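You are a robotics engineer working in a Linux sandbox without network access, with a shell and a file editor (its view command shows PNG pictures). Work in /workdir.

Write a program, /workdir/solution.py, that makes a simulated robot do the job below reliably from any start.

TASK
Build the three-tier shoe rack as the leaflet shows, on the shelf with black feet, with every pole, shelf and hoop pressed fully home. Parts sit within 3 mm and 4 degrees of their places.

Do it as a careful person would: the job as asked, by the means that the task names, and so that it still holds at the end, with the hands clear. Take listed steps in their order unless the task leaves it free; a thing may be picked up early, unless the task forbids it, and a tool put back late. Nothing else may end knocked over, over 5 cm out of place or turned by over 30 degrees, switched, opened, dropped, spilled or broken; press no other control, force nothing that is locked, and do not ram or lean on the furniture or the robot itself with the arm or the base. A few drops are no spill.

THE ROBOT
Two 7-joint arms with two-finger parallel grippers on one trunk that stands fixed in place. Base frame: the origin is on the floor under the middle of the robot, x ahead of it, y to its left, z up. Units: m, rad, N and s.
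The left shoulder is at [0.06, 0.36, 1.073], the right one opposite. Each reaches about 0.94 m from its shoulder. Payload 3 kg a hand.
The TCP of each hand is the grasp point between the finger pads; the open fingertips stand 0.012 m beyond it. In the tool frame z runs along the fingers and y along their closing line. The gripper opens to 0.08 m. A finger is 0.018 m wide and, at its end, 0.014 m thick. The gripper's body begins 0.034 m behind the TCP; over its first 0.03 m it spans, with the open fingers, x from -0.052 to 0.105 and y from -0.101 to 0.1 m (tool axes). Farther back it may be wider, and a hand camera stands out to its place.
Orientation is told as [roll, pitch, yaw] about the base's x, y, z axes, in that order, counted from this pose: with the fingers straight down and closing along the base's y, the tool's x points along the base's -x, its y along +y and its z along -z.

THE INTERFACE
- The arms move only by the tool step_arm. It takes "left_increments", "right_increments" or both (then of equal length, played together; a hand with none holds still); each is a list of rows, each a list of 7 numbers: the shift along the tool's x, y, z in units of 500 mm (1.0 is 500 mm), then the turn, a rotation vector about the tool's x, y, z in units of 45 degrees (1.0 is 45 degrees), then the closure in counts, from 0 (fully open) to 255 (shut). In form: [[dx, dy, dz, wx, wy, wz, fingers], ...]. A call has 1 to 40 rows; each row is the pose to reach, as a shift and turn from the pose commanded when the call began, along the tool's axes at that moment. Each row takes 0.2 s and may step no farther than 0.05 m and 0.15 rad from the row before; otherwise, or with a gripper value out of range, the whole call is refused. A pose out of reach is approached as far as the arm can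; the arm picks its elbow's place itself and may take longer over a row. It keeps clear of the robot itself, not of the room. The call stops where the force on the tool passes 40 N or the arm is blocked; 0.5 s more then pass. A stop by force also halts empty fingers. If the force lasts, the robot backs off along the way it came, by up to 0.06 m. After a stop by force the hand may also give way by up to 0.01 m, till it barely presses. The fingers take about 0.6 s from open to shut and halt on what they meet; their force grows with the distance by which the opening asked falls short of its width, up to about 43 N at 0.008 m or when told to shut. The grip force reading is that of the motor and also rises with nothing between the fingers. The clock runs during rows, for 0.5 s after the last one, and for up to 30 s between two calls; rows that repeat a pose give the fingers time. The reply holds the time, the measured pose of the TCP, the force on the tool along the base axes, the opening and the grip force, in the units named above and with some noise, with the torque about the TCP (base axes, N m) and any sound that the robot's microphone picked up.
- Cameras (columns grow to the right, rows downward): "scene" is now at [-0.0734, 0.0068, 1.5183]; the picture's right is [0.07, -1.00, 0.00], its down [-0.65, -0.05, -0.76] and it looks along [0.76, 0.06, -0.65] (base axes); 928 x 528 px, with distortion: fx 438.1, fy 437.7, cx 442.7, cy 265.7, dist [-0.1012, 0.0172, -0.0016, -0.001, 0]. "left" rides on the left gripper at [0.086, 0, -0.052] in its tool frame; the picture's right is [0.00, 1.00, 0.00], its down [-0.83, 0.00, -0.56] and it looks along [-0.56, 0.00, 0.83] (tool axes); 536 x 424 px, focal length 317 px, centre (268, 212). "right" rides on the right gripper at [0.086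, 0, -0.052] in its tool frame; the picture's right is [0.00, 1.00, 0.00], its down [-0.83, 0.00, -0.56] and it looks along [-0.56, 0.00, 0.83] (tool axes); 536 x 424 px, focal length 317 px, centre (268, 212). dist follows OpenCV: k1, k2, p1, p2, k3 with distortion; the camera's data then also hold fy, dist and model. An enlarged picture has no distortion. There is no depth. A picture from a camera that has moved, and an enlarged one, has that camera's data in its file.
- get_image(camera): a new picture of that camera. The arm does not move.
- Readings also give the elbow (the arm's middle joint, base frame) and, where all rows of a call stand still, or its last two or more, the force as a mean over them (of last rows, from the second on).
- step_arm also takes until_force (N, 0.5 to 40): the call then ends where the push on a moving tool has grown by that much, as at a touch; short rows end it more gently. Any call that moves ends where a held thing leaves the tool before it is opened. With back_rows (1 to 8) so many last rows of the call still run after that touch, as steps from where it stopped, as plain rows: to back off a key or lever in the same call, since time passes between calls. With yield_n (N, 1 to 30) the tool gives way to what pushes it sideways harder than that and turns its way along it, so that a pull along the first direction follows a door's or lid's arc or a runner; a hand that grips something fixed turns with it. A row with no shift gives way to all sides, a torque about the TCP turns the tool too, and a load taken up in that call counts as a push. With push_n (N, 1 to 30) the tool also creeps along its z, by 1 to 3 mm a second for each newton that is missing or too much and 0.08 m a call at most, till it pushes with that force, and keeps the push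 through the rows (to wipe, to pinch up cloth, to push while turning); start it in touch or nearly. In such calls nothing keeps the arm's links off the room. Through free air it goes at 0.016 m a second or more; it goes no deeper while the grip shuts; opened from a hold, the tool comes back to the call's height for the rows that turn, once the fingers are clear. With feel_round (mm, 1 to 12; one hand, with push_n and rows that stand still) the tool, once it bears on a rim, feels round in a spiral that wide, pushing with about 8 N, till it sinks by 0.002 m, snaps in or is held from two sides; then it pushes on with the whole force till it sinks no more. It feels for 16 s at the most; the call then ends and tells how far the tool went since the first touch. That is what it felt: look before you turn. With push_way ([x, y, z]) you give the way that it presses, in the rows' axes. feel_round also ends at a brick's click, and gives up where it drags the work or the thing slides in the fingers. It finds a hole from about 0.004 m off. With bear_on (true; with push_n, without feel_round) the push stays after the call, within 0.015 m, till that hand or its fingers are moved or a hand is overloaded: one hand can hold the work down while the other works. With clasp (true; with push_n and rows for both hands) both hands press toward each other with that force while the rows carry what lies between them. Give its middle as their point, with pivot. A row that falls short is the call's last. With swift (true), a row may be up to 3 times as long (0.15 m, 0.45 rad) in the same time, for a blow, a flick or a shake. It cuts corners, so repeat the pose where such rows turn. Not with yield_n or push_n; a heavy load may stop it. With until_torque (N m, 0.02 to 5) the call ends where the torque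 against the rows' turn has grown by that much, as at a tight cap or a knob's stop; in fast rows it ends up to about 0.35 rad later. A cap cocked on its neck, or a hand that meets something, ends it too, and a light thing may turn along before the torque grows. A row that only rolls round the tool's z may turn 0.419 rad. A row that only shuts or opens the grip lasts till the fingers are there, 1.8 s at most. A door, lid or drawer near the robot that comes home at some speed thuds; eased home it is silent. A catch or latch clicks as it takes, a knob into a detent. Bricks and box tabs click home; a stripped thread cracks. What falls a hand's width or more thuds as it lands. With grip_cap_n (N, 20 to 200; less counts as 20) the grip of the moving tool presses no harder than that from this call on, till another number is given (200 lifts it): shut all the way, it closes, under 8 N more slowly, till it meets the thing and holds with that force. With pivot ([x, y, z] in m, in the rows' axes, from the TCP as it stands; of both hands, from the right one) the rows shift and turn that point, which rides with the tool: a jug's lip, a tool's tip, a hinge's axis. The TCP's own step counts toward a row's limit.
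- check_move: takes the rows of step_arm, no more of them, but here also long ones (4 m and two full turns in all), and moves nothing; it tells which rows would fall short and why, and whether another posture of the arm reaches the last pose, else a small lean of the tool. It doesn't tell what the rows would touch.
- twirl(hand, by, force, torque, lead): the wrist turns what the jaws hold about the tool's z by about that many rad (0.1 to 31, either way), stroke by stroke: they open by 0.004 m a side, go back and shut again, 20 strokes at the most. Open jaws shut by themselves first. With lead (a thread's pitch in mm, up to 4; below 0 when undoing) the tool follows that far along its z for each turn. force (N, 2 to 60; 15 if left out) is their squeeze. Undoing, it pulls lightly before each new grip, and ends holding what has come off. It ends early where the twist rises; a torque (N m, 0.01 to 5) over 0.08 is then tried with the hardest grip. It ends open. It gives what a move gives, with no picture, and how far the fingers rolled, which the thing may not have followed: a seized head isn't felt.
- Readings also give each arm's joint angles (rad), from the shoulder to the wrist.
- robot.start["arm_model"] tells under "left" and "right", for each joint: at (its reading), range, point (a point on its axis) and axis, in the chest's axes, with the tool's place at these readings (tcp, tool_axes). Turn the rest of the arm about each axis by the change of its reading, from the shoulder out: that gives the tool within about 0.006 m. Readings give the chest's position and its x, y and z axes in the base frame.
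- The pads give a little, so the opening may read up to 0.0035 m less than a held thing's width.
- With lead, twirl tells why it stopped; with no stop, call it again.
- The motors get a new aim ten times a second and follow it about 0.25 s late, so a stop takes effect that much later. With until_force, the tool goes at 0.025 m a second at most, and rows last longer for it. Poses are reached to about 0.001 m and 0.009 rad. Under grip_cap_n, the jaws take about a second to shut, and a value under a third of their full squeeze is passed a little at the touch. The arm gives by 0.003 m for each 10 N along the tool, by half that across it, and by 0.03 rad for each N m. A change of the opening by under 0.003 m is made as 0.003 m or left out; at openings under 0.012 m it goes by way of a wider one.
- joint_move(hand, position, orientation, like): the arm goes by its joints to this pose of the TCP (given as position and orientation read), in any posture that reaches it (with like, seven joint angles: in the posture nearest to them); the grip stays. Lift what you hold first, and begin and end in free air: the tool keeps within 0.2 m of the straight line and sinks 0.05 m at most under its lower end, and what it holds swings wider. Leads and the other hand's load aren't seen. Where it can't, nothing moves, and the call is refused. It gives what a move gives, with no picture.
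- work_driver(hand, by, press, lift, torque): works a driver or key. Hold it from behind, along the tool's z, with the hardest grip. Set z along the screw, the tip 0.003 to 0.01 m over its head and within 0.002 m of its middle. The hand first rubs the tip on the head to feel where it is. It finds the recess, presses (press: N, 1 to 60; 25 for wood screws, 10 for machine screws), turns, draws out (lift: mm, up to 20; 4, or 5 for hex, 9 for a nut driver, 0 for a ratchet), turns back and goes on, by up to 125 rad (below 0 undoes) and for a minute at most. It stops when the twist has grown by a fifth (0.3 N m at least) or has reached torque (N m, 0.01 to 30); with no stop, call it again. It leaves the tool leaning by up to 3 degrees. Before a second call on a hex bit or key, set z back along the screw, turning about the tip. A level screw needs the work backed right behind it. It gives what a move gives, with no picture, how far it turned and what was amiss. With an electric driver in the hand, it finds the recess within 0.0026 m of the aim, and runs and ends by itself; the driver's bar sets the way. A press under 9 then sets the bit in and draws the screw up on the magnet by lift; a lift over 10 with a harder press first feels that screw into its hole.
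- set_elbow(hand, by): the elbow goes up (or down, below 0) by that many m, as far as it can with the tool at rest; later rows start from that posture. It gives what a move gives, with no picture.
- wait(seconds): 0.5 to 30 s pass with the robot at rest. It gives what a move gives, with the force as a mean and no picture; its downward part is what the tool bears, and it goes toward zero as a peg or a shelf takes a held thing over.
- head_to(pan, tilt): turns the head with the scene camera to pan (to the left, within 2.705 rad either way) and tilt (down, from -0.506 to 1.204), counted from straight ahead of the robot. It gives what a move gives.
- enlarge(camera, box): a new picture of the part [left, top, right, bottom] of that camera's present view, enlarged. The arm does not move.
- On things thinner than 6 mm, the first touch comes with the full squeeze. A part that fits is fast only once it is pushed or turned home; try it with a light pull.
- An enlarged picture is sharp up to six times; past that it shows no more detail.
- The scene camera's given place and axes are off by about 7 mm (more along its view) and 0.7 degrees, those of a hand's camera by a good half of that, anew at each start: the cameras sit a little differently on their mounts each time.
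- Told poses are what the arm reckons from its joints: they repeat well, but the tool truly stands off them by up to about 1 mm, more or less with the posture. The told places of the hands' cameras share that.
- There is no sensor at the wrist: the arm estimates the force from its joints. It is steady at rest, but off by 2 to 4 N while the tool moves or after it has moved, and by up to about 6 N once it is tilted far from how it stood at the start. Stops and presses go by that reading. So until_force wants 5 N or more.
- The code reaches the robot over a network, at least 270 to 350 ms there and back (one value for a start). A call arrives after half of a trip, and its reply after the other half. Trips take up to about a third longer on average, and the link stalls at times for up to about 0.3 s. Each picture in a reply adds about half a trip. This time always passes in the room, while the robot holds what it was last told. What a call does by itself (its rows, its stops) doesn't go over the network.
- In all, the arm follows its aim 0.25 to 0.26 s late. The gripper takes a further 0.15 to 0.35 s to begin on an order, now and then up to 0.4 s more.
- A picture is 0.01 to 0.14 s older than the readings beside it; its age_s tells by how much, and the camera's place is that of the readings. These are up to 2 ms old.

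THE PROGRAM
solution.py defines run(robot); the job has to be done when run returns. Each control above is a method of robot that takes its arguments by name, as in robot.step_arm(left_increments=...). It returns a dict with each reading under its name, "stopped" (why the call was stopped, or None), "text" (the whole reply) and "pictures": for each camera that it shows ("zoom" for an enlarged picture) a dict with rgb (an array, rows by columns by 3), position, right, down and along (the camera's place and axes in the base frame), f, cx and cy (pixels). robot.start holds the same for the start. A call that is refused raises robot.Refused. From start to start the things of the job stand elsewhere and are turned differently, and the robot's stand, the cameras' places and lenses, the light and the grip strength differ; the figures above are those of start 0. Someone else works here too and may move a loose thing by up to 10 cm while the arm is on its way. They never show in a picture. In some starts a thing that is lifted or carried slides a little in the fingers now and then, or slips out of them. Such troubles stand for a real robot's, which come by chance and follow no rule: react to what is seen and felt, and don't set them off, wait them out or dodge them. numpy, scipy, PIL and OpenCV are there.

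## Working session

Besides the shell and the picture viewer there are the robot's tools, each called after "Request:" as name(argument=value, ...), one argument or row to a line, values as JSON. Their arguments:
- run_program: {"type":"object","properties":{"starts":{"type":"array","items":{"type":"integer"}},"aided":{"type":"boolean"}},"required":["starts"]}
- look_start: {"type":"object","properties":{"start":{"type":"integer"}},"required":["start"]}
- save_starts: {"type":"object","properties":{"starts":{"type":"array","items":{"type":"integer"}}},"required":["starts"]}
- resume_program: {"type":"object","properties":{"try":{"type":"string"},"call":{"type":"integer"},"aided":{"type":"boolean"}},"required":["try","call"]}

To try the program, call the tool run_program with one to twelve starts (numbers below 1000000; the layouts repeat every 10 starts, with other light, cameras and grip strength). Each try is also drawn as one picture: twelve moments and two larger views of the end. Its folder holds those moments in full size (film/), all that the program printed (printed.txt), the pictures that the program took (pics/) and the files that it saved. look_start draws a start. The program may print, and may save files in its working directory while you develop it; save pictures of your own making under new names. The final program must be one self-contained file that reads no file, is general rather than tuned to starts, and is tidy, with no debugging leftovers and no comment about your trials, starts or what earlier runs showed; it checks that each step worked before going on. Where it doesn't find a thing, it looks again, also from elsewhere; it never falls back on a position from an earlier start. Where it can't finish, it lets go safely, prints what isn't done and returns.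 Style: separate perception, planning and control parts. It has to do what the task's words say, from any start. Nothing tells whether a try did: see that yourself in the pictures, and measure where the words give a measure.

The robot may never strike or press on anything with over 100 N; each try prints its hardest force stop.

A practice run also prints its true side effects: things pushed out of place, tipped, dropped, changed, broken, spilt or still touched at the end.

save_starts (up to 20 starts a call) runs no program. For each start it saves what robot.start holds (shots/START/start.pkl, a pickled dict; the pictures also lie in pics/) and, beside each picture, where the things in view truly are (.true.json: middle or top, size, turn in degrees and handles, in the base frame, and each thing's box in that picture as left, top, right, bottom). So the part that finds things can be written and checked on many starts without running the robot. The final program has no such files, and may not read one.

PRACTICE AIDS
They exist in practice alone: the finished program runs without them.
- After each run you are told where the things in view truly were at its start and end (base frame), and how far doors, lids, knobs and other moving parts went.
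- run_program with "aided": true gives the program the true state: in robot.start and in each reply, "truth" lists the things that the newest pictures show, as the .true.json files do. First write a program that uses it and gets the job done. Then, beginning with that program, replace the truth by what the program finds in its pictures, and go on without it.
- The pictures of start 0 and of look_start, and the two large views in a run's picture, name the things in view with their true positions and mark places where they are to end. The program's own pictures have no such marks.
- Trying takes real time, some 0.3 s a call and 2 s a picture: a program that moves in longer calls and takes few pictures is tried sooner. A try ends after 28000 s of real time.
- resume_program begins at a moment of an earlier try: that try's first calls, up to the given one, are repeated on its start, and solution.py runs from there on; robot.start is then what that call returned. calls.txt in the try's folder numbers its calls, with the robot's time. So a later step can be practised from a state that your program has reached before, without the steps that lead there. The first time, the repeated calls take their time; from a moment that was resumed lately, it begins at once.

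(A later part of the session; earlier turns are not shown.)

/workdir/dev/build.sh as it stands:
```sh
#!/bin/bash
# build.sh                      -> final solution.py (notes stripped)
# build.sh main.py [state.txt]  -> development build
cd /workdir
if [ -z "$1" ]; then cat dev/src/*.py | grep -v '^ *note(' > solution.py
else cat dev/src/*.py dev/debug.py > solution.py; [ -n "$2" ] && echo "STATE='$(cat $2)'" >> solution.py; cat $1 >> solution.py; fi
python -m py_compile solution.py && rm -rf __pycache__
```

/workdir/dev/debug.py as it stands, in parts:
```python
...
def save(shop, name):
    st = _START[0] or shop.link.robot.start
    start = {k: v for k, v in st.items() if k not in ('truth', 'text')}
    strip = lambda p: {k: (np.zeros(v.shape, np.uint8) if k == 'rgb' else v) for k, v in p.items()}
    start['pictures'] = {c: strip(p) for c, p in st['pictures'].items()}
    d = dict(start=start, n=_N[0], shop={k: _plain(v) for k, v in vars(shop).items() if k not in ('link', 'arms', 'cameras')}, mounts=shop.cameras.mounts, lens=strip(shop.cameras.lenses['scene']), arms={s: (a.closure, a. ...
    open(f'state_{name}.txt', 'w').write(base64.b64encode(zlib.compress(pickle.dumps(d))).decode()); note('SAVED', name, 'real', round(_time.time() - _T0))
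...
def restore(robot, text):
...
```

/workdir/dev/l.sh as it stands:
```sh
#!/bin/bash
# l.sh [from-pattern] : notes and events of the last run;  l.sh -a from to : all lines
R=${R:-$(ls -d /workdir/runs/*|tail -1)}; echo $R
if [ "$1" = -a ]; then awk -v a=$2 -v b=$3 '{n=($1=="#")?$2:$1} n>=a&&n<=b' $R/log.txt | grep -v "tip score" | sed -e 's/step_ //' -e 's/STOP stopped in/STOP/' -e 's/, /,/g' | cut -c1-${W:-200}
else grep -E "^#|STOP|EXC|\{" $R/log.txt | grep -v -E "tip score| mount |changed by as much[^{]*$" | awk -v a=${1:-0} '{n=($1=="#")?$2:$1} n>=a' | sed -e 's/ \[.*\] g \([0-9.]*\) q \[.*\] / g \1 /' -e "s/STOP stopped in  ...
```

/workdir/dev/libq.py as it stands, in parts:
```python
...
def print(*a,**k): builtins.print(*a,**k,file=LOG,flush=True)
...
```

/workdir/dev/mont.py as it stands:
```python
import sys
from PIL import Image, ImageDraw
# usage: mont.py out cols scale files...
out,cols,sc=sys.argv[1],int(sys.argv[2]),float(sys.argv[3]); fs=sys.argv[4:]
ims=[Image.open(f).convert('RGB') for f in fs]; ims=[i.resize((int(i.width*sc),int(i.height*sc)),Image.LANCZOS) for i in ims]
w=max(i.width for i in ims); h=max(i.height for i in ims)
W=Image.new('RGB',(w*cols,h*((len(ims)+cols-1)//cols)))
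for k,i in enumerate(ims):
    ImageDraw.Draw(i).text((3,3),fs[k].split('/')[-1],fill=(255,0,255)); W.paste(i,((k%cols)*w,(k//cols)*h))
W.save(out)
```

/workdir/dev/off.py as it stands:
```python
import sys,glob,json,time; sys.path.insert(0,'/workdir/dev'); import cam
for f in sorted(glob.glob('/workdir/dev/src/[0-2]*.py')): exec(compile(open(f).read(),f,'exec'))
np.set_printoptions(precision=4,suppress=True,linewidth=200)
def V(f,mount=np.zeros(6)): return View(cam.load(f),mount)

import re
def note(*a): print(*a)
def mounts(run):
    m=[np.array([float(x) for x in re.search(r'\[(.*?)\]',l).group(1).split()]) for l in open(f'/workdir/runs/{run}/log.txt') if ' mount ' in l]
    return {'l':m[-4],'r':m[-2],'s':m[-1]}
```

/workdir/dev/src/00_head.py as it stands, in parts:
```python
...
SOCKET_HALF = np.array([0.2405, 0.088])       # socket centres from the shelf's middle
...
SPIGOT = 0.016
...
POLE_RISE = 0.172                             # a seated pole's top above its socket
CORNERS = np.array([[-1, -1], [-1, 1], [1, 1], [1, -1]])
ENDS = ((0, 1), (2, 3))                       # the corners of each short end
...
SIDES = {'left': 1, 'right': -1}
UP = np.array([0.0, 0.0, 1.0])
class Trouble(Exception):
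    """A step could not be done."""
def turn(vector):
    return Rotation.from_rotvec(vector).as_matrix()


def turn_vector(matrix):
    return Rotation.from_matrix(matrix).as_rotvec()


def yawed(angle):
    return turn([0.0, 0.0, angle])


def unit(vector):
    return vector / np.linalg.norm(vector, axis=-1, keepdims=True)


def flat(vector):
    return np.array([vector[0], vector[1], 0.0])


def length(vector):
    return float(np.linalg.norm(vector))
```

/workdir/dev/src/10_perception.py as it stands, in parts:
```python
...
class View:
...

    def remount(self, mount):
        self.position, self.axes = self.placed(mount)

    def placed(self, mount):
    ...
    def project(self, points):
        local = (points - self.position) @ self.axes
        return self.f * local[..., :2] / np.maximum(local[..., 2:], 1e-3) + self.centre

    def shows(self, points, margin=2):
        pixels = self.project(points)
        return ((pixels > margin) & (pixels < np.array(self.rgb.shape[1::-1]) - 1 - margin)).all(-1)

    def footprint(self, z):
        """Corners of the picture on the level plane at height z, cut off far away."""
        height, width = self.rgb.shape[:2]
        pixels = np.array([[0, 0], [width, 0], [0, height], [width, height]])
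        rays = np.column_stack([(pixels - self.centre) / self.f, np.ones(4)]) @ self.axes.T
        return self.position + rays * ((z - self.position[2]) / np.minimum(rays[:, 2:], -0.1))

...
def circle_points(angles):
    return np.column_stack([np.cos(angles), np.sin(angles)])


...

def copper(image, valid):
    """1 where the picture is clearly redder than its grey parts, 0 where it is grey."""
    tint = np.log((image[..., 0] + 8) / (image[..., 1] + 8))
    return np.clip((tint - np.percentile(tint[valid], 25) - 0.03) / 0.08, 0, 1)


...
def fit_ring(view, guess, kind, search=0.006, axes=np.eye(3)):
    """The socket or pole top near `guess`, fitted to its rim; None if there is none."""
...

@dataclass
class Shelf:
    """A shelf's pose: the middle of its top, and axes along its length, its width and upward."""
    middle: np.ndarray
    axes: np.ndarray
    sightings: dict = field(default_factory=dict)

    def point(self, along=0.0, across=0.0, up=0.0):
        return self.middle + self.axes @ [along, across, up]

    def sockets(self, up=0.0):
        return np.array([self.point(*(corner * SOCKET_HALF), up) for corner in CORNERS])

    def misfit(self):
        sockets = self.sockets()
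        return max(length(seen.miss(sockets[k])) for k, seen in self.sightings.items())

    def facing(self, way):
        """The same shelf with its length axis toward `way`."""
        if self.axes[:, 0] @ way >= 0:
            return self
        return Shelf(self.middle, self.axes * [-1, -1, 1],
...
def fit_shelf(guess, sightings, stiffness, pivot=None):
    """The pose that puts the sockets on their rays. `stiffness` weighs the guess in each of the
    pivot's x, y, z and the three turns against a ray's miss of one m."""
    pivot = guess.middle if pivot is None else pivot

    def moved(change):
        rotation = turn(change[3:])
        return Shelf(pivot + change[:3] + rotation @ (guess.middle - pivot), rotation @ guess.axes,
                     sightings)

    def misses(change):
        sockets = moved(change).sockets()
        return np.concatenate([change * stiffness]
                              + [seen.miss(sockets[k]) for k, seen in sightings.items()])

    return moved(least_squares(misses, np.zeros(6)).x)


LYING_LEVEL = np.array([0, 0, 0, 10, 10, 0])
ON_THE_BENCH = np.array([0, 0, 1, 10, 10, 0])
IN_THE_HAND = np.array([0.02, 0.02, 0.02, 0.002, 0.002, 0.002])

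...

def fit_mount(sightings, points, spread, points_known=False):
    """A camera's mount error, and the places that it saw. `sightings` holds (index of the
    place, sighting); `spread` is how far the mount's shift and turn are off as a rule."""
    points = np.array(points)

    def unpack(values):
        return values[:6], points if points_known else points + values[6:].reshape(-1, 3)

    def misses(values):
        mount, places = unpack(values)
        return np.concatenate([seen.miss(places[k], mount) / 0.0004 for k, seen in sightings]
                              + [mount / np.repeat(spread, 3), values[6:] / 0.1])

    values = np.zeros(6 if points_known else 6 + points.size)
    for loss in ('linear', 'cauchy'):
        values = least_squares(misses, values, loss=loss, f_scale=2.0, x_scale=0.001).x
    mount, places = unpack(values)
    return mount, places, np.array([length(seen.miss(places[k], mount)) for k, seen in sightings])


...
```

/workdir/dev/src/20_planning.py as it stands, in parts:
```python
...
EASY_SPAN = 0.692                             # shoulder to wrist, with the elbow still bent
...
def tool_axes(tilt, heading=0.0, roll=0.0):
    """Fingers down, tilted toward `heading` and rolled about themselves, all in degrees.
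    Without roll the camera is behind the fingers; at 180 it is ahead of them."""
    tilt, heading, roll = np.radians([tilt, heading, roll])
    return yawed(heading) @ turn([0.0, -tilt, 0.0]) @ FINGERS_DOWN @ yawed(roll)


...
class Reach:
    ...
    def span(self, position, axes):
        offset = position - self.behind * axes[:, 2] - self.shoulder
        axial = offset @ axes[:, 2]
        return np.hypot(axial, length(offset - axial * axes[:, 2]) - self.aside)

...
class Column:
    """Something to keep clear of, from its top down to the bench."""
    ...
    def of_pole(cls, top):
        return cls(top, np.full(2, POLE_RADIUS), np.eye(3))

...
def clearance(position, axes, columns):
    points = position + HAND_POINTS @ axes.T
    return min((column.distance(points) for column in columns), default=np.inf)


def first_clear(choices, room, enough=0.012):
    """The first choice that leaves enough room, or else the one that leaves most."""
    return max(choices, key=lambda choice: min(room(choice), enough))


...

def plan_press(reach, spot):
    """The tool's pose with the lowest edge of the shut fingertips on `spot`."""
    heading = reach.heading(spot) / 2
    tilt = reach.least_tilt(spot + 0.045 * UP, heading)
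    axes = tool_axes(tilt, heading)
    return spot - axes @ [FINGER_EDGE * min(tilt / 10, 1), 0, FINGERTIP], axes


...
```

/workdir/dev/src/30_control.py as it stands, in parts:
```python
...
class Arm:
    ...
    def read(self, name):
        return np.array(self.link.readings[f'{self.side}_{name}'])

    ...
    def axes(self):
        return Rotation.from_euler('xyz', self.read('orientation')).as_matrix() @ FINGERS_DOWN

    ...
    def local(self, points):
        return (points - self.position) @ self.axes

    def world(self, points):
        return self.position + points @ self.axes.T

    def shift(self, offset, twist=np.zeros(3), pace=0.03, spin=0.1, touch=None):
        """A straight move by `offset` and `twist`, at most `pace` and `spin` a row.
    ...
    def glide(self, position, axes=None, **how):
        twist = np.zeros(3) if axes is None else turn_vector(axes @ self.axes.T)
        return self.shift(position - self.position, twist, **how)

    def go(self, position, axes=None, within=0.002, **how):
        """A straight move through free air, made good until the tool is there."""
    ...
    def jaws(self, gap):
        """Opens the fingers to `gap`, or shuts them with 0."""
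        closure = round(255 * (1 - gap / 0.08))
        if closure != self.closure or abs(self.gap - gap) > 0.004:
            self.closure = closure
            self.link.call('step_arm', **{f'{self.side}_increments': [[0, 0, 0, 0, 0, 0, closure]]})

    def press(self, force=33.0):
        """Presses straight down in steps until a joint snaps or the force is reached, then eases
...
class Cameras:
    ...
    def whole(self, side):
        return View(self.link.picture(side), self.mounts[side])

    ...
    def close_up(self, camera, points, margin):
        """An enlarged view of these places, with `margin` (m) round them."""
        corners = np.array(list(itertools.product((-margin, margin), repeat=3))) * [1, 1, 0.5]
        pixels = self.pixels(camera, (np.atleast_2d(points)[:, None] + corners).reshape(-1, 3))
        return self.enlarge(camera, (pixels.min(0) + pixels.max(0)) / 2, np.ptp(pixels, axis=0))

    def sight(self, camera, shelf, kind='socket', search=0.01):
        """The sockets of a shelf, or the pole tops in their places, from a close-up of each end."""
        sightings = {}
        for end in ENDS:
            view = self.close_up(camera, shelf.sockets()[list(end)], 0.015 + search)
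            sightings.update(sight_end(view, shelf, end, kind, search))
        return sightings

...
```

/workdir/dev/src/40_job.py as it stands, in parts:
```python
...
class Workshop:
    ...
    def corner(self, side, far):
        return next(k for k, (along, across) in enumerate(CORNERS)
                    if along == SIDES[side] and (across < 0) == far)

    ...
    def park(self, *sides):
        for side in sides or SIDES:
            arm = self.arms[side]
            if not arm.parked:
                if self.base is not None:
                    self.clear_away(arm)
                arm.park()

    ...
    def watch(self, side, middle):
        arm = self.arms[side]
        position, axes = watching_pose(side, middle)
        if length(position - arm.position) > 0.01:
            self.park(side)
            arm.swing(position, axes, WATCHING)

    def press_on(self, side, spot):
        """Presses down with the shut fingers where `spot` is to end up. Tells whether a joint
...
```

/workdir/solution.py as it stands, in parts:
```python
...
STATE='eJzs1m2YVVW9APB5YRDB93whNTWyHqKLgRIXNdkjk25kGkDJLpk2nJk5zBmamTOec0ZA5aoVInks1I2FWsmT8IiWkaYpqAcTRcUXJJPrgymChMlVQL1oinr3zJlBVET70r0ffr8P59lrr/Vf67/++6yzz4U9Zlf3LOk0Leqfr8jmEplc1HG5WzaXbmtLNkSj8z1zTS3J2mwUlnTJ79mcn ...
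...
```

View /tmp/m.png

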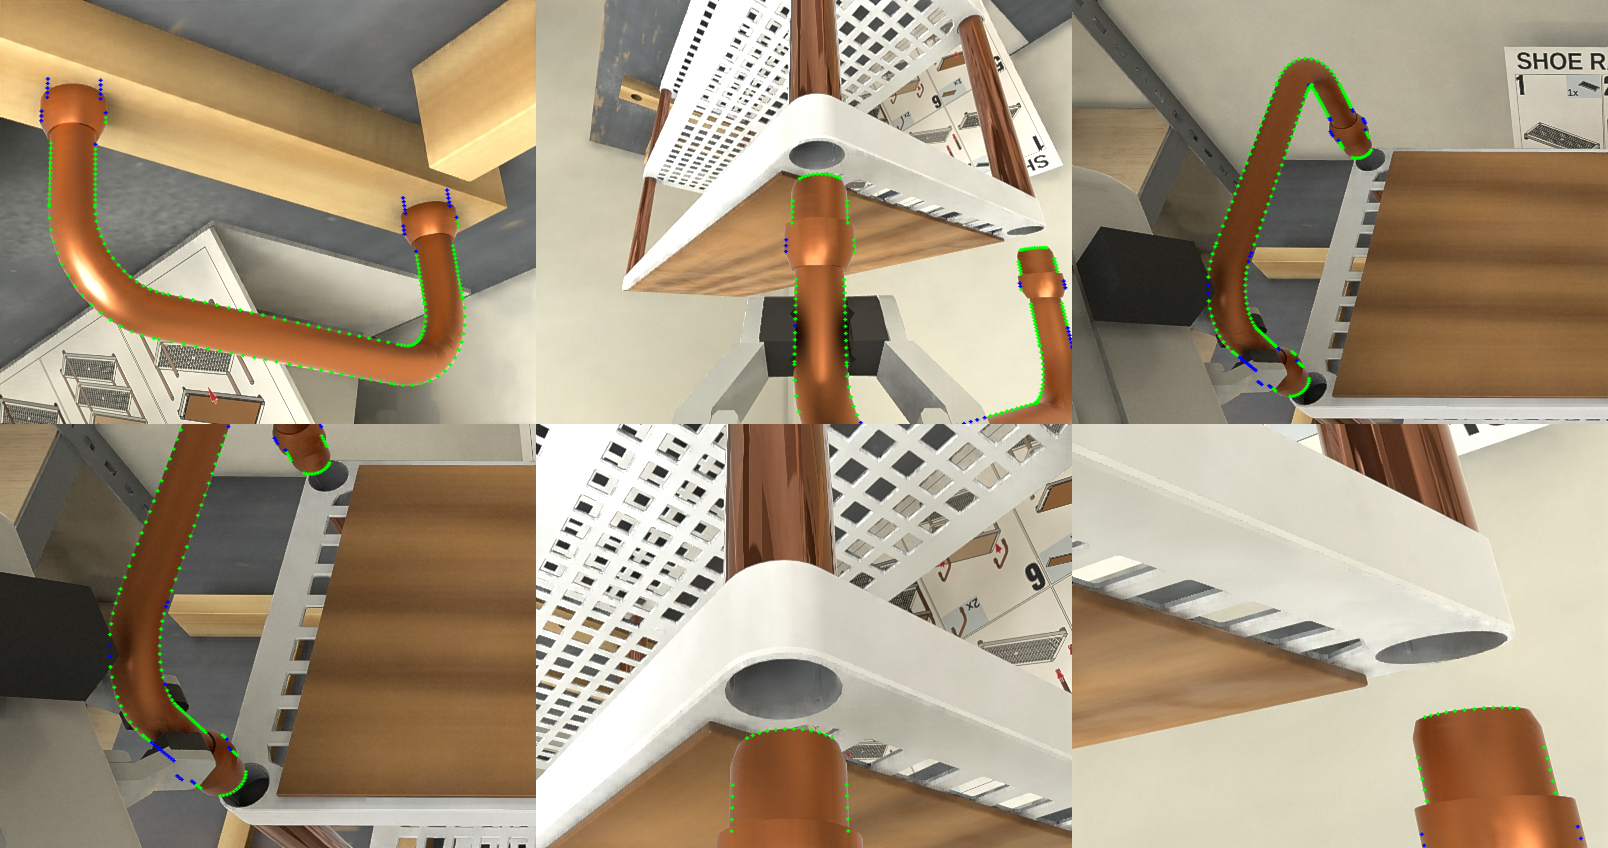

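```bash
cd /workdir; python - <<'E'
p='dev/src/00_head.py'; s=open(p).read()
s=s.replace("""CORNERS =""","""HOOP_HEIGHT = 0.0912                          # from a hoop's tips to the middle of its bar
HOOP_BEND = 0.033
HOOP_TUBE = 0.0077                            # radii: of the tube, a spigot and its end face
HOOP_SPIGOT = 0.0095
HOOP_TIP = 0.0088
HOOP_RESTING = 0.012                          # a spare hoop's tips above the bench
CORNERS =""",1)
open(p,'w').write(s)

p='dev/src/10_perception.py'; s=open(p).read()
s=s.replace('''@dataclass
class Shelf:
    """A shelf's pose: the middle of its top, and axes along its length, its width and upward."""
    middle: np.ndarray
    axes: np.ndarray
    sightings: dict = field(default_factory=dict)

    def point(self, along=0.0, across=0.0, up=0.0):
        return self.middle + self.axes @ [along, across, up]
''','''@dataclass
class Part:
    """A part's pose: its middle, and axes along its length, across it and upward."""
    middle: np.ndarray
    axes: np.ndarray

    def point(self, along=0.0, across=0.0, up=0.0):
        return self.middle + self.axes @ [along, across, up]

    def moved(self, change, pivot=None):
        """The part shifted by the first three numbers, and turned about `pivot` by the others."""
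        pivot = self.middle if pivot is None else pivot
        rotation = turn(change[3:])
        return type(self)(pivot + change[:3] + rotation @ (self.middle - pivot), rotation @ self.axes)


@dataclass
class Shelf(Part):
    """A shelf; its middle is that of its top."""
    sightings: dict = field(default_factory=dict)
''')
s=s.replace('''    pivot = guess.middle if pivot is None else pivot

    def moved(change):
        rotation = turn(change[3:])
        return Shelf(pivot + change[:3] + rotation @ (guess.middle - pivot), rotation @ guess.axes,
                     sightings)

    def misses(change):
        sockets = moved(change).sockets()
        return np.concatenate([change * stiffness]
                              + [seen.miss(sockets[k]) for k, seen in sightings.items()])

    return moved(least_squares(misses, np.zeros(6)).x)
''','''
    def misses(change):
        sockets = guess.moved(change, pivot).sockets()
        return np.concatenate([change * stiffness]
                              + [seen.miss(sockets[k]) for k, seen in sightings.items()])

    shelf = guess.moved(least_squares(misses, np.zeros(6)).x, pivot)
    shelf.sightings = sightings
    return shelf
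''')
s=s.replace('''def copper(image, valid):
    """1 where the picture is clearly redder than its grey parts, 0 where it is grey."""
    tint = np.log((image[..., 0] + 8) / (image[..., 1] + 8))
    return np.clip((tint - np.percentile(tint[valid], 25) - 0.03) / 0.08, 0, 1)
''','''def tint(image):
    return np.log((image[..., 0] + 8) / (image[..., 1] + 8))


def copper(image, valid):
    """1 where the picture is clearly redder than its grey parts, 0 where it is grey."""
    tints = tint(image)
    return np.clip((tints - np.percentile(tints[valid], 25) - 0.03) / 0.08, 0, 1)
''')
s=s.replace('''    def footprint(self, z):''','''    def colours(self, points):
        """The picture's colours at a table of places."""
        return cv2.remap(cv2.GaussianBlur(self.rgb, (0, 0), 0.7), np.float32(self.project(points)),
                         None, cv2.INTER_LINEAR)

    def footprint(self, z):''')
s=s.replace('''def fit_mount(''','''def hoop_sections():
    """Centres, directions and radii of cross-sections along a hoop, in its own axes."""
    leg, shoulder = SOCKET_HALF[1], HOOP_HEIGHT - HOOP_BEND
    half = [(leg, 0, z, 0, 0, 1, HOOP_SPIGOT) for z in np.arange(0.004, 0.0135, 0.0015)]
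    half += [(leg, 0, z, 0, 0, 1, HOOP_TUBE) for z in np.arange(0.033, shoulder, 0.003)]
    half += [(leg - HOOP_BEND * (1 - cos), 0, shoulder + HOOP_BEND * sin, -sin, 0, cos, HOOP_TUBE)
             for cos, sin in circle_points(np.linspace(0, np.pi / 2, 12))]
    half += [(x, 0, HOOP_HEIGHT, -1, 0, 0, HOOP_TUBE) for x in np.arange(0.004, leg - HOOP_BEND, 0.008)]
    return np.split(np.vstack([half, np.multiply(half, [-1, 1, 1, -1, 1, 1, 1])]), [3, 6], axis=1)


class Hoop(Part):
    """A hoop; its middle lies between its tips."""

    def tips(self):
        return np.array([self.point(along) for along in (-SOCKET_HALF[1], SOCKET_HALF[1])])

    def outline(self, eye):
        """Points of the outline as seen from `eye`, and the way out of it, in the hoop's axes."""
        eye = (eye - self.middle) @ self.axes
        centres, ways, radii = hoop_sections()
        toward = np.cross(ways, np.cross(eye - centres, ways))
        grazing = np.arccos(np.minimum(radii / np.linalg.norm(toward, axis=1, keepdims=True), 1))
        normals = [np.cos(grazing) * unit(toward) + np.sin(side * grazing) * np.cross(ways, unit(toward))
                   for side in (1, -1)]
        points = [centres + radii * outward for outward in normals]
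        for along in (-SOCKET_HALF[1], SOCKET_HALF[1]):
            angles = np.arctan2(eye[1], eye[0] - along) + np.linspace(-0.9, 0.9, 12)
            spokes = np.column_stack([circle_points(angles), np.zeros(12)])
            points.append([along, 0, 0] + HOOP_TIP * spokes)
            normals.append(unit(np.cross(np.cross(UP, spokes), eye - points[-1])))
        return np.vstack(points), np.vstack(normals)


def copper_edges(view, points, normals, search):
    """The edges with copper inside that lie nearest to outline points, and which were found."""
    offsets = np.linspace(-search, search, 81)
    pixel = np.maximum(np.linalg.norm(points - view.position, axis=1, keepdims=True) / view.f, 0.00015)
    lines = [points[:, None] + normals[:, None] * (offsets + k * pixel)[..., None] for k in (-3, -1, 1, 3)]
    inside, inner, outer, outside = map(view.colours, lines)
    score = np.linalg.norm(inner - outer, axis=-1) * np.clip(tint(inside) - tint(outside) - 0.05, 0, 0.2)
    score *= view.shows(lines[0]) & view.shows(lines[-1])
    best = score.argmax(1)
    found = (score.max(1) > 1.0) & (best > 0) & (best < len(offsets) - 1)
    return points + normals * offsets[best, None], found


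def fit_hoop(guess, views, stiffness, lowest=-np.inf):
    """The pose that puts a hoop's outline on its edges, and for each view the share of the
    outline that then fits. Whatever lies under the height `lowest` is taken as hidden."""
    change = np.zeros(6)

    def misses(trial):
        hoop = guess.moved(trial)
        return [((hoop.middle + points @ hoop.axes.T - edges) * normals).sum(1)
                for points, edges, normals in matches]

    for search in (0.007, 0.004, 0.002, 0.001):
        hoop, matches, counts = guess.moved(change), [], []
        for view in views:
            points, normals = hoop.outline(view.position)
            places, normals = hoop.middle + points @ hoop.axes.T, normals @ hoop.axes.T
            edges, found = copper_edges(view, places, normals, search)
            open_to_view = view.shows(places) & (places[:, 2] > lowest)
            matches.append([values[found & open_to_view] for values in (points, edges, normals)])
            counts.append(max(open_to_view.sum(), 40))
        change = least_squares(lambda trial: np.concatenate([*misses(trial), trial * stiffness]),
                               change, loss='cauchy', f_scale=search / 5, x_scale=0.001).x
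    return guess.moved(change), [(np.abs(miss) < 0.0005).sum() / count
                                 for miss, count in zip(misses(change), counts)]


def find_hoop(view, guess, search):
    """The upright hoop that stands within `search` of the guess; None if there is none."""
    steps = np.arange(-search, search, 0.004)
    shifts = np.array(list(itertools.product(steps, steps, [0.0])))
    lowest = guess.middle[2] + SPIGOT
    best = (-np.inf, None)
    for yaw in np.arange(-0.4, 0.41, 0.05):
        hoop = Hoop(guess.middle, yawed(yaw) @ guess.axes)
        points, normals = (values[::3] @ hoop.axes.T for values in hoop.outline(view.position))
        places = (hoop.middle + points + shifts[:, None])
        inside, outside = (tint(view.colours(places + reach * normals)) for reach in (-0.004, 0.004))
        score = (np.clip(inside - outside, -0.25, 0.25) * view.shows(places, 10) * (places[..., 2] > lowest)).sum(1)
        if score.max() > best[0]:
            best = (score.max(), Hoop(hoop.middle + shifts[score.argmax()], hoop.axes))
    hoop, (share,) = fit_hoop(best[1], [view], STANDING, lowest)
    note('find_hoop', hoop.middle, hoop.axes[:, 0], share)
    return hoop if share > 0.55 else None


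def fit_mount(''',1)
s=s.replace('''IN_THE_HAND =''','''STANDING = np.array([0, 0, 3, 0.5, 3, 0])
IN_THE_HAND =''',1)
open(p,'w').write(s)
E
cat > dev/t11.py <<'E'
exec(open('/workdir/dev/off.py').read())
m=mounts('016_start4')
g=Hoop(np.array([.955,.27,.7523]),np.eye(3))
for r,f in (('029','566_left'),('029','569_left'),('030','570_left'),('030','574_left')):
    v=V(f'/workdir/runs/{r}_start4/pics/{f}.png',m['l']); t=time.time()
    find_hoop(v,g.moved(np.array([.05,-.04,0,0,0,.1])),0.11); print(time.time()-t)
D='/workdir/runs/030_start4/pics/'
deck=Shelf(np.array([.761,-.0314,1.1634]),yawed(np.pi/2+.0021)); S=deck.sockets()[[2,3]]; print(S)
for f,c in (('591_left','l'),('595_zoom','l'),('596_zoom','l'),('593_zoom','r'),('594_zoom','r'),('584_left','l'),('586_zoom','r')):
    try: v=V(D+f+'.png',m[c])
    except Exception as e: print(e); continue
    for s in S:
        if v.shows(s):
            r=fit_ring(v,s,'socket',0.016 if c=='l' else 0.005); print(f,r and (r.quality,round(r.radius*1e3,2),(r.miss(s)*1e3).round(2)))
E
python dev/t11.py; ls runs/030_start4/pics/*.png | xargs -n1 basename | tr '\n' ' '
```

```text
find_hoop [0.9539 0.2708 0.7523] [ 1.     -0.0047 -0.    ] 0.6607142857142857
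0.6239383220672607
find_hoop [0.9575 0.2674 0.7501] [ 0.9999  0.0147 -0.    ] 0.6071428571428571
0.7210659980773926
find_hoop [0.9546 0.2701 0.7513] [ 1.      0.0018 -0.    ] 0.8928571428571429
0.6509552001953125
find_hoop [0.9552 0.2701 0.751 ] [ 1.      0.0027 -0.    ] 0.875
0.693448543548584
[[0.6725 0.2089 1.1634]
 [0.8485 0.2093 1.1634]]
591_left (np.float64(1.0), np.float64(10.17), array([1.36, 0.38, 0.88]))
591_left (np.float64(0.925), np.float64(10.02), array([1.04, 1.16, 2.38]))
595_zoom (np.float64(1.0), np.float64(10.22), array([1.36, 0.39, 0.87]))
596_zoom (np.float64(0.9833333333333333), np.float64(10.11), array([1.06, 1.21, 2.36]))
593_zoom (np.float64(0.7416666666666667), np.float64(10.53), array([0.  , 0.02, 0.04]))
593_zoom (np.float64(0.8166666666666667), np.float64(10.46), array([-0.16,  0.03, -0.07]))
594_zoom (np.float64(0.7416666666666667), np.float64(10.59), array([-0.06, -0.04, -0.  ]))
594_zoom (np.float64(0.7833333333333333), np.float64(10.54), array([-0.2 , -0.02, -0.1 ]))
[Errno 2] No such file or directory: '/workdir/runs/030_start4/pics/584_left.json'
586_zoom (np.float64(1.0), np.float64(10.56), array([-0.01,  0.07,  0.08]))
586_zoom (np.float64(1.0), np.float64(10.5), array([-0.11,  0.05,  0.  ]))
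565_zoom.png 566_zoom.png 570_left.png 574_left.png 577_left.png 579_left.png 583_left.png 584_right.png 585_zoom.png 586_zoom.png 587_zoom.png 588_zoom.png 589_zoom.png 591_left.png 592_right.png 593_zoom.png 594_zoom.png 595_zoom.png 596_zoom.png 597_zoom.png 
```

```bash
cd /workdir; python - <<'E'
p='dev/src/10_perception.py'; s=open(p).read()
a=s.index('def fit_hoop('); b=s.index('def find_hoop(')
s=s[:a]+'''def fit_hoop(guess, views, standing=False):
    """The pose that puts a hoop's outline on its edges, and the least share of the outline that
    then fits in a view. A standing hoop keeps its height and stays upright, its spigots hidden."""
    free = np.eye(6)[[0, 1, 5]] if standing else np.eye(6)
    change = np.zeros(len(free))

    def misses(trial):
        hoop = guess.moved(trial @ free)
        return [((hoop.middle + points @ hoop.axes.T - edges) * normals).sum(1)
                for points, edges, normals in matches]

    for search in (0.007, 0.004, 0.002, 0.0015):
        hoop, matches, counts = guess.moved(change @ free), [], []
        for view in views:
            points, normals = hoop.outline(view.position)
            places, normals = hoop.middle + points @ hoop.axes.T, normals @ hoop.axes.T
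            edges, found = copper_edges(view, places, normals, search)
            shown = view.shows(places) & (points[:, 2] > (SPIGOT if standing else -1))
            matches.append([values[found & shown] for values in (points, edges, normals)])
            counts.append(max(shown.sum(), 40))
        change = least_squares(lambda trial: np.concatenate([*misses(trial), 0.002 * trial]), change,
                               loss='cauchy', f_scale=search / 6, x_scale=0.001).x
    return guess.moved(change @ free), min((np.abs(miss) < 0.001).sum() / count
                                           for miss, count in zip(misses(change), counts))


'''+s[b:]
a=s.index('def find_hoop('); b=s.index('def fit_mount(')
s=s[:a]+'''def find_hoop(view, guess, search):
    """The hoop that stands within `search` of the guess; None if there is none."""
    steps = np.arange(-search, search, 0.004)
    shifts = np.array(list(itertools.product(steps, steps, [0.0])))
    candidates = []
    for yaw in np.arange(-0.4, 0.41, 0.05):
        hoop = Hoop(guess.middle, yawed(yaw) @ guess.axes)
        points, normals = hoop.outline(view.position)
        chosen = np.flatnonzero(points[:, 2] > SPIGOT)[::2]
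        places = hoop.middle + points[chosen] @ hoop.axes.T + shifts[:, None]
        inside, outside = (tint(view.colours(places + reach * normals[chosen] @ hoop.axes.T))
                           for reach in (-0.004, 0.004))
        scores = (np.clip(inside - outside, -0.25, 0.25) * view.shows(places, 10)).sum(1)
        candidates.append((scores.max(), Hoop(hoop.middle + shifts[scores.argmax()], hoop.axes)))
    hoop, share = fit_hoop(max(candidates, key=lambda pair: pair[0])[1], [view], standing=True)
    note('find_hoop', hoop.middle, hoop.axes[:, 0], share)
    return hoop if share > 0.55 else None


def anchor(view, sightings, places):
    """Turns and shifts a view a little, so that the sighted sockets lie at the given places."""
    def misses(change):
        return np.concatenate([seen.miss(place, view.mount + change) for seen, place in zip(sightings, places)]
                              + [change * np.repeat([0.05, 0.02], 3)])

    view.remount(view.mount + least_squares(misses, np.zeros(6)).x)


'''+s[b:]
s=s.replace("STANDING = np.array([0, 0, 3, 0.5, 3, 0])\n","")
s=s.replace("""    def remount(self, mount):
""","""    def remount(self, mount):
        self.mount = mount
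""")
open(p,'w').write(s)
E
cat >> dev/t11.py <<'E'
for a,b,h in (('591_left','593_zoom',.012),('583_left','585_zoom',.03)):
    vs=[V(D+a+'.png',m['l']),V(D+b+'.png',m['r'])]
    for v in vs:
        anchor(v,[fit_ring(v,s,'socket',0.016) for s in S],S); print('   dm',((v.mount-m['l' if v is vs[0] else 'r'])*1e3).round(1))
    g=Hoop(S.mean(0)+h*UP,yawed(.002))
    for use in (vs,vs[:1],vs[1:]):
        t=time.time(); H,q=fit_hoop(g,use); print(a,len(use),((H.tips()-S)*1e3).round(2).tolist(),(turn_vector(H.axes)*1e3).round(1),round(q,2),round(time.time()-t,2))
E
python dev/t11.py | grep -v np.float
```

```text
find_hoop [0.9539 0.2709 0.7523] [ 1.     -0.0037  0.    ] 0.8928571428571429
0.6383042335510254
find_hoop [0.9518 0.274  0.7523] [ 0.9999 -0.0171  0.    ] 0.6964285714285714
0.6165800094604492
find_hoop [0.9527 0.272  0.7523] [ 1.     -0.0084  0.    ] 0.9553571428571429
0.6742868423461914
find_hoop [0.9529 0.2721 0.7523] [ 0.9999 -0.0111  0.    ] 0.75
0.748694896697998
[[0.6725 0.2089 1.1634]
 [0.8485 0.2093 1.1634]]
[Errno 2] No such file or directory: '/workdir/runs/030_start4/pics/584_left.json'
   dm [ 1.   0.8 -1.2 -3.1  1.6  3.8]
   dm [-0.2 -0.1  0.4 -0.5 -0.1  0. ]
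591_left 2 [[-1.41, 2.69, 13.38], [-1.41, 2.54, 14.24]] [33.3 -4.8  1.4] 0.8 0.09
591_left 1 [[-0.31, 1.58, 12.72], [-0.32, 1.98, 14.26]] [29.7 -8.7  4.5] 0.95 0.05
591_left 1 [[-1.6, 2.31, 13.96], [-1.6, 2.76, 14.07]] [33.9 -0.5  4.7] 0.82 0.05
   dm [ 0.8  0.5 -1.6 -2.8  1.4  4.1]
   dm [-0.1 -0.1  0.2 -0.3 -0.1  0.2]
583_left 2 [[-1.37, 2.73, 31.22], [-1.38, 2.4, 32.16]] [34.  -5.4  0.3] 0.87 0.09
583_left 1 [[-0.54, 1.35, 30.42], [-0.55, 1.88, 31.89]] [28.  -8.3  5.2] 0.96 0.04
583_left 1 [[-1.4, 2.67, 31.52], [-1.4, 2.61, 32.44]] [36.4 -5.2  1.8] 0.84 0.04
```

```bash
cd /workdir; python - <<'E'
p='dev/src/00_head.py'; s=open(p).read()
s=s.replace("HOOP_RESTING = 0.012","HOOP_RESTING = 0.011")
open(p,'w').write(s)
p='dev/src/20_planning.py'; s=open(p).read()
s=s.replace('''def plan_press(''','''def plan_hoop_grip(side, reach, hoop, columns):
    """The tool's pose at a hoop's near leg. The rack leaves no room for the hand but outside."""
    leg = hoop.point(-SOCKET_HALF[1], up=HOOP_GRIP)
    along = np.degrees(np.arctan2(hoop.axes[1, 0], hoop.axes[0, 0]))
    choices = [tool_axes(tilt, along - SIDES[side] * swing)
               for swing in (55, 50, 60, 45, 65, 70) for tilt in (35, 39)]
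    choices = [axes for axes in choices if reach.span(leg, axes) < EASY_SPAN]
    if not choices:
        raise Trouble('a hoop is out of reach')
    axes = first_clear(choices, lambda axes: clearance(leg, axes, columns), 0.01)
    return leg - 0.002 * unit(flat(axes[:, 2])), axes


def plan_press(''',1)
s=s.replace("DROOP =","HOOP_GRIP = 0.053                             # the TCP's height over a held hoop's tips\nDROOP =",1)
open(p,'w').write(s)
E
cat > dev/src/70_hoops.py <<'E'


class HoopFitter:
    """Takes a hoop by its near leg and presses it into one end of the top shelf. Both hands'
    cameras measure it against the sockets, from opposite sides."""

    def __init__(self, shop, side):
        self.shop, self.side = shop, side
        self.other = next(other for other in SIDES if other != side)
        self.arm = shop.arms[side]
        self.hoop = self.sockets = None
        self.held = None                      # the held hoop, in the tool's axes

    def fit(self):
        self.find_sockets()
        self.locate()
        self.take()
        self.carry()
        self.engage()
        self.press_home()

    def find_sockets(self):
        shop = self.shop
        deck = shop.deck()
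        shop.park(self.side)
        shop.watch(self.other, deck.point(0.05 * SIDES[self.side], up=-0.03))
        sightings = shop.cameras.sight(self.other, deck)
        deck = fit_shelf(deck, sightings, ON_THE_BENCH)
        note('deck', deck.middle, deck.axes[:, 0], len(sightings), deck.misfit())
        self.sockets = deck.sockets()[[shop.corner(self.side, far) for far in (False, True)]]
        self.columns = [Column.of_pole(top) for top in deck.sockets()]

    def locate(self):
        shop, arm = self.shop, self.arm
        guess = Hoop(np.array([0.955, self.sockets[1, 1] + 0.065 * SIDES[self.side], shop.bench + HOOP_RESTING]), np.eye(3))
        axes = tool_axes(35, -55 * SIDES[self.side])
        arm.jaws(0.036)
        arm.swing(np.array([0.72, 0.40 * SIDES[self.side], 1.05]), axes)
        arm.go(guess.point(-0.14, 0.085 * SIDES[self.side], 0.17), axes)
        self.hoop = find_hoop(shop.cameras.whole(self.side), guess, 0.1)
        if not self.hoop:
            raise Trouble('hoop not found')

    def take(self):
        arm = self.arm
        grip, axes = plan_hoop_grip(self.side, arm.reach, self.hoop, self.columns)
        note('hoop grip', grip, axes[:, 2], clearance(grip, axes, self.columns))
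        arm.go(grip - 0.07 * axes[:, 2], axes, within=0.001)
        self.hoop = find_hoop(self.shop.cameras.whole(self.side), self.hoop, 0.012)
        if not self.hoop:
            raise Trouble('hoop not found')
        grip, axes = plan_hoop_grip(self.side, arm.reach, self.hoop, self.columns)
        arm.go(grip - 0.04 * axes[:, 2], axes, within=0.001)
        if not arm.glide(grip, pace=0.005, touch=8):
            raise Trouble('touched on the way to the hoop')
        arm.jaws(0)
        if not 0.012 < arm.gap < 0.019:
            raise Trouble('no hoop in hand')
        self.remember(self.hoop)
        arm.shift(0.028 * UP, pace=0.004, touch=12)

    def in_hand(self):
        return Hoop(self.arm.world(self.held.middle), self.arm.axes @ self.held.axes)

    def remember(self, hoop):
        self.held = Hoop(self.arm.local(hoop.middle), self.arm.axes.T @ hoop.axes)

    def hovering(self, gap):
        along = unit(self.sockets[1] - self.sockets[0])
        return Hoop(self.sockets.mean(0) + gap * UP, np.column_stack([along, np.cross(UP, along), UP]))

    def tool_pose(self, hoop):
        axes = hoop.axes @ self.held.axes.T
        return hoop.middle - axes @ self.held.middle, axes

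    def carry(self):
        arm = self.arm
        goal = self.hovering(0.045)
        outward = SIDES[self.side] * goal.axes[:, 1]
        position, axes = self.tool_pose(goal)
        lane = position + 0.087 * outward
        arm.shift(max((lane - arm.position) @ outward, 0) * outward - 0.02 * goal.axes[:, 0], pace=0.01)
        arm.glide(lane, axes, pace=0.02)
        arm.glide(*self.tool_pose(self.hovering(0.03)), pace=0.015)

    def look(self):
        """Measures the held hoop; gives each tip relative to its socket."""
        cameras, guess = self.shop.cameras, self.in_hand()
        views = [cameras.whole(self.side),
                 cameras.close_up(self.other, [*self.sockets, *(guess.tips() + HOOP_HEIGHT * UP)], 0.02)]
        for view in views:
            sighted = [(fit_ring(view, socket, 'socket', 0.016), socket) for socket in self.sockets]
            note('   anchor', [seen and seen.quality for seen, _ in sighted])
            sighted = [pair for pair in sighted if pair[0]]
            if sighted:
                anchor(view, *zip(*sighted))
        hoop, share = fit_hoop(guess, views)
        offsets = hoop.tips() - self.sockets
        note('look', share, (offsets * 1e3).round(1).tolist(), (turn_vector(hoop.axes) * 1e3).round(1))
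        if share < 0.5:
            raise Trouble('held hoop not seen')
        self.remember(hoop)
        return offsets

    def engage(self):
        arm = self.arm
        self.look()
        for _ in range(4):
            arm.glide(*self.tool_pose(self.hovering(0.014)), pace=0.005, spin=0.03)
            offsets = self.look()
            if length(offsets[0, :2] - offsets[1, :2]) < 0.001 and abs(offsets[0, 2] - offsets[1, 2]) < 0.002:
                break
        for gap, pace in ((0.004, 0.002), (-0.014, 0.0012)):
            arm.glide(arm.position + self.hovering(gap).middle - self.in_hand().middle, pace=pace, touch=9)
        self.look()

    def press_home(self):
        shop, arm = self.shop, self.arm
        note('press', arm.press(), self.in_hand().tips() - self.sockets)
        self.look()
        arm.jaws(0.036)
        arm.shift(-0.07 * arm.axes[:, 2], pace=0.012)
        shop.park(self.other)
        home = self.hovering(-SPIGOT)
        shop.poles = {self.side: home.point(up=HOOP_HEIGHT)}
        for way in (1, -1):
            shop.press_on(self.side, home.point(way * (SOCKET_HALF[1] - HOOP_BEND), up=HOOP_HEIGHT + HOOP_TUBE))
        shop.park()
E
cat > dev/m2.py <<'E'
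def run(robot):
    shop = restore(robot, STATE)
    HoopFitter(shop, 'left').fit(); save(shop, 'hoop1')
    HoopFitter(shop, 'right').fit(); save(shop, 'hoop2')
E
dev/build.sh dev/m2.py runs/027_start4/state_shelf2.txt
```

```text
(no output)
```

Request:
resume_program(
  try="027_start4",
  call=503,
  aided=true,
)

```text
start 4: the program crashed; ended at 909 s after 37 calls; force stops 0; side effects: sr hoop1 is still touched; picture: runs/031_start4/film.png
truly, at the start (base frame, m): footed shelf middle [0.765, -0.035, 0.76], turned -90.0 degrees; grid shelf middle [0.85, 0.422, 0.787], turned 0.0 degrees; wood-topped shelf middle [0.85, -0.492, 0.788], turned 0.0 degrees; copper pole middle [0.63, 0.27, 0.834], turned -90.0 degrees; copper pole middle [0.685, 0.27, 0.834], turned -90.0 degrees; copper pole middle [0.74, 0.27, 0.834], turned -90.0 degrees; copper pole middle [0.795, 0.27, 0.834], turned -90.0 degrees; copper pole middle [0.63, -0.34, 0.834], turned -90.0 degrees; copper pole middle [0.685, -0.34, 0.834], turned -90.0 degrees; copper pole middle [0.74, -0.34, 0.834], turned -90.0 degrees; copper pole middle [0.795, -0.34, 0.834], turned -90.0 degrees; copper hoop middle [0.955, 0.27, 0.802], turned -90.0 degrees; copper hoop middle [0.955, -0.34, 0.802], turned -90.0 degrees; drying block middle [0.835, -0.34, 0.754], turned -90.0 degrees; drying rest middle [0.85, -0.492, 0.762], turned -90.0 degrees; drying block middle [0.835, 0.27, 0.754], turned -90.0 degrees
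truly, at the end (base frame, m): footed shelf middle [0.763, -0.034, 0.759], turned -90.0 degrees; grid shelf middle [0.763, -0.034, 0.952], turned -90.0 degrees; wood-topped shelf middle [0.763, -0.034, 1.145], turned 90.0 degrees; copper pole middle [0.851, 0.206, 1.048], turned -95.0 degrees; copper pole middle [0.675, 0.206, 1.048], turned -7.0 degrees; copper pole middle [0.674, 0.206, 0.857], turned -97.0 degrees; copper pole middle [0.85, 0.207, 0.857], turned -120.0 degrees; copper pole middle [0.851, -0.275, 1.048], turned -87.0 degrees; copper pole middle [0.675, -0.275, 1.048], turned -176.0 degrees; copper pole middle [0.675, -0.275, 0.857], turned -87.0 degrees; copper pole middle [0.851, -0.275, 0.857], turned -63.0 degrees; copper hoop middle [0.761, 0.207, 1.202], turned -90.0 degrees; copper hoop middle [0.955, -0.34, 0.802], turned -90.0 degrees
Traceback (most recent call last):
  File "solution.py", line 1591, in run
    HoopFitter(shop, 'left').fit(); save(shop, 'hoop1')
    ~~~~~~~~~~~~~~~~~~~~~~~~~~~~^^
  File "solution.py", line 1418, in fit
    self.press_home()
    ~~~~~~~~~~~~~~~^^
  File "solution.py", line 1518, in press_home
    self.look()
    ~~~~~~~~~^^
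  File "solution.py", line 1499, in look
    raise Trouble('held hoop not seen')
<run_path>.Trouble: held hoop not seen
```

```bash
cd /workdir; W=200 dev/l.sh 503
```

```text
/workdir/runs/031_start4
# 506 deck [ 0.7612 -0.0318  1.1637] [-0.0015  1.      0.    ] 4 0.0004
# 510 find_hoop [0.9547 0.2702 0.7513] [1.     0.0022 0.    ] 0.9554
# 510 hoop grip [0.8656 0.2716 0.8043] [ 0.33   -0.4691 -0.8192] 0.0264
# 513 find_hoop [0.9534 0.2714 0.7513] [ 1.     -0.0056  0.    ] 0.9286
# 524    anchor (1.0000 0.8833)
# 524    anchor (1.0000 1.0000)
# 524 look 0.8780 ((1.5000 0.5000 32.3000) (1.5000 2.2000 34.4000)) [ 25.  -12.1  11.6]
# 527    anchor (1.0000 0.9000)
# 527    anchor (0.7083 0.7917)
# 527 look 0.8659 ((0.1000 -0.4000 13.5000) (0.1000 -0.2000 14.4000)) [-1.7 -5.3  2.7]
# 531    anchor (None None)
# 531    anchor (0.5167 0.7333)
# 531 look 0.5000 ((-1.5000 1.0000 -3.0000) (-1.5000 2.1000 -2.5000)) [47.2 -2.6  7.5]
# 538 press (False 1.1983) [[-0.0014  0.0016 -0.0092]
# 540    anchor (None None)
# 540    anchor (0.5000 0.6583)
# 540 look 0.4889 ((0.3000 3.1000 -9.1000) (0.2000 2.9000 -2.3000)) [ 57.4 -38.6   1.3]
```

```bash
cd /workdir; W=170 dev/l.sh -a 524 540 | grep -v anchor; R=$(ls -d runs/*|tail -1); python dev/mont.py /tmp/m.png 3 0.85 $(ls $R/pics/*.png | tail -6)
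```

```text
/workdir/runs/031_start4
# 524 look 0.8780 ((1.5000 0.5000 32.3000) (1.5000 2.2000 34.4000)) [ 25.  -12.1  11.6]
525 l 889.7 [0.6707,0.211,1.2286] [-0.031,-0.628,-0.946] F [-2.3,0.0,1.5] M [0.0,0.0,0.06] g 0.0151 q [-0.41,-0.03,0.54,1.86,0.6,0.97,-1.09]  
# 527 look 0.8659 ((0.1000 -0.4000 13.5000) (0.1000 -0.2000 14.4000)) [-1.7 -5.3  2.7]
528 l 892.8 [0.6703,0.2107,1.2181] [-0.033,-0.628,-0.946] F [-1.4,0.1,1.7] M [0.18,0.25,-0.15] g 0.0151 q [-0.41,-0.03,0.54,1.88,0.61,0.94,-1.1]  
529 l 896.7 [0.67,0.2114,1.2047] [-0.014,-0.639,-0.956] F [-0.2,-0.1,6.9] M [-0.03,-0.22,-0.17] g 0.0148 q [-0.4,-0.04,0.54,1.92,0.63,0.9,-1.14]  
# 531 look 0.5000 ((-1.5000 1.0000 -3.0000) (-1.5000 2.1000 -2.5000)) [47.2 -2.6  7.5]
532 l 899.5 [0.6699,0.2116,1.2028] [-0.01,-0.642,-0.96] F [-0.9,-0.5,12.4] M [-0.02,-0.28,-0.19] g 0.0148 q [-0.4,-0.04,0.54,1.92,0.64,0.89,-1.14]  
533 l 900.9 [0.6693,0.2121,1.1995] [-0.007,-0.644,-0.964] F [-1.6,-0.6,16.6] M [0.01,-0.39,-0.21] g 0.0148 q [-0.4,-0.04,0.54,1.93,0.64,0.88,-1.15]  
534 l 902.4 [0.6703,0.2118,1.1988] [-0.007,-0.632,-0.965] F [-2.4,0.1,25.0] M [0.15,-0.34,-0.19] g 0.0148 q [-0.4,-0.03,0.54,1.93,0.62,0.88,-1.14]  
535 l 903.8 [0.67,0.2118,1.1986] [-0.014,-0.635,-0.955] F [-2.5,-0.4,32.3] M [0.14,-0.35,-0.25] g 0.0151 q [-0.4,-0.03,0.54,1.93,0.63,0.88,-1.14]  
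536 l 905.0 [0.6697,0.2118,1.1984] [-0.012,-0.646,-0.951] F [-2.4,0.5,38.1] M [0.2,-0.29,-0.09] g 0.0148 q [-0.4,-0.04,0.54,1.94,0.64,0.87,-1.15]  
537 l 906.1 [0.6702,0.2118,1.1983] [-0.012,-0.648,-0.953] F [-3.3,0.6,39.6] M [0.06,-0.39,-0.05] g 0.0148 q [-0.4,-0.03,0.54,1.94,0.64,0.87,-1.15]  
538 l 907.8 [0.6702,0.2117,1.1985] [-0.012,-0.632,-0.96] F [-0.9,-0.7,9.5] M [0.17,-0.3,-0.17] g 0.0148 q [-0.4,-0.03,0.53,1.93,0.62,0.89,-1.14]  
# 538 press (False 1.1983) [[-0.0014  0.0016 -0.0092]
# 540 look 0.4889 ((0.3000 3.1000 -9.1000) (0.2000 2.9000 -2.3000)) [ 57.4 -38.6   1.3]
```

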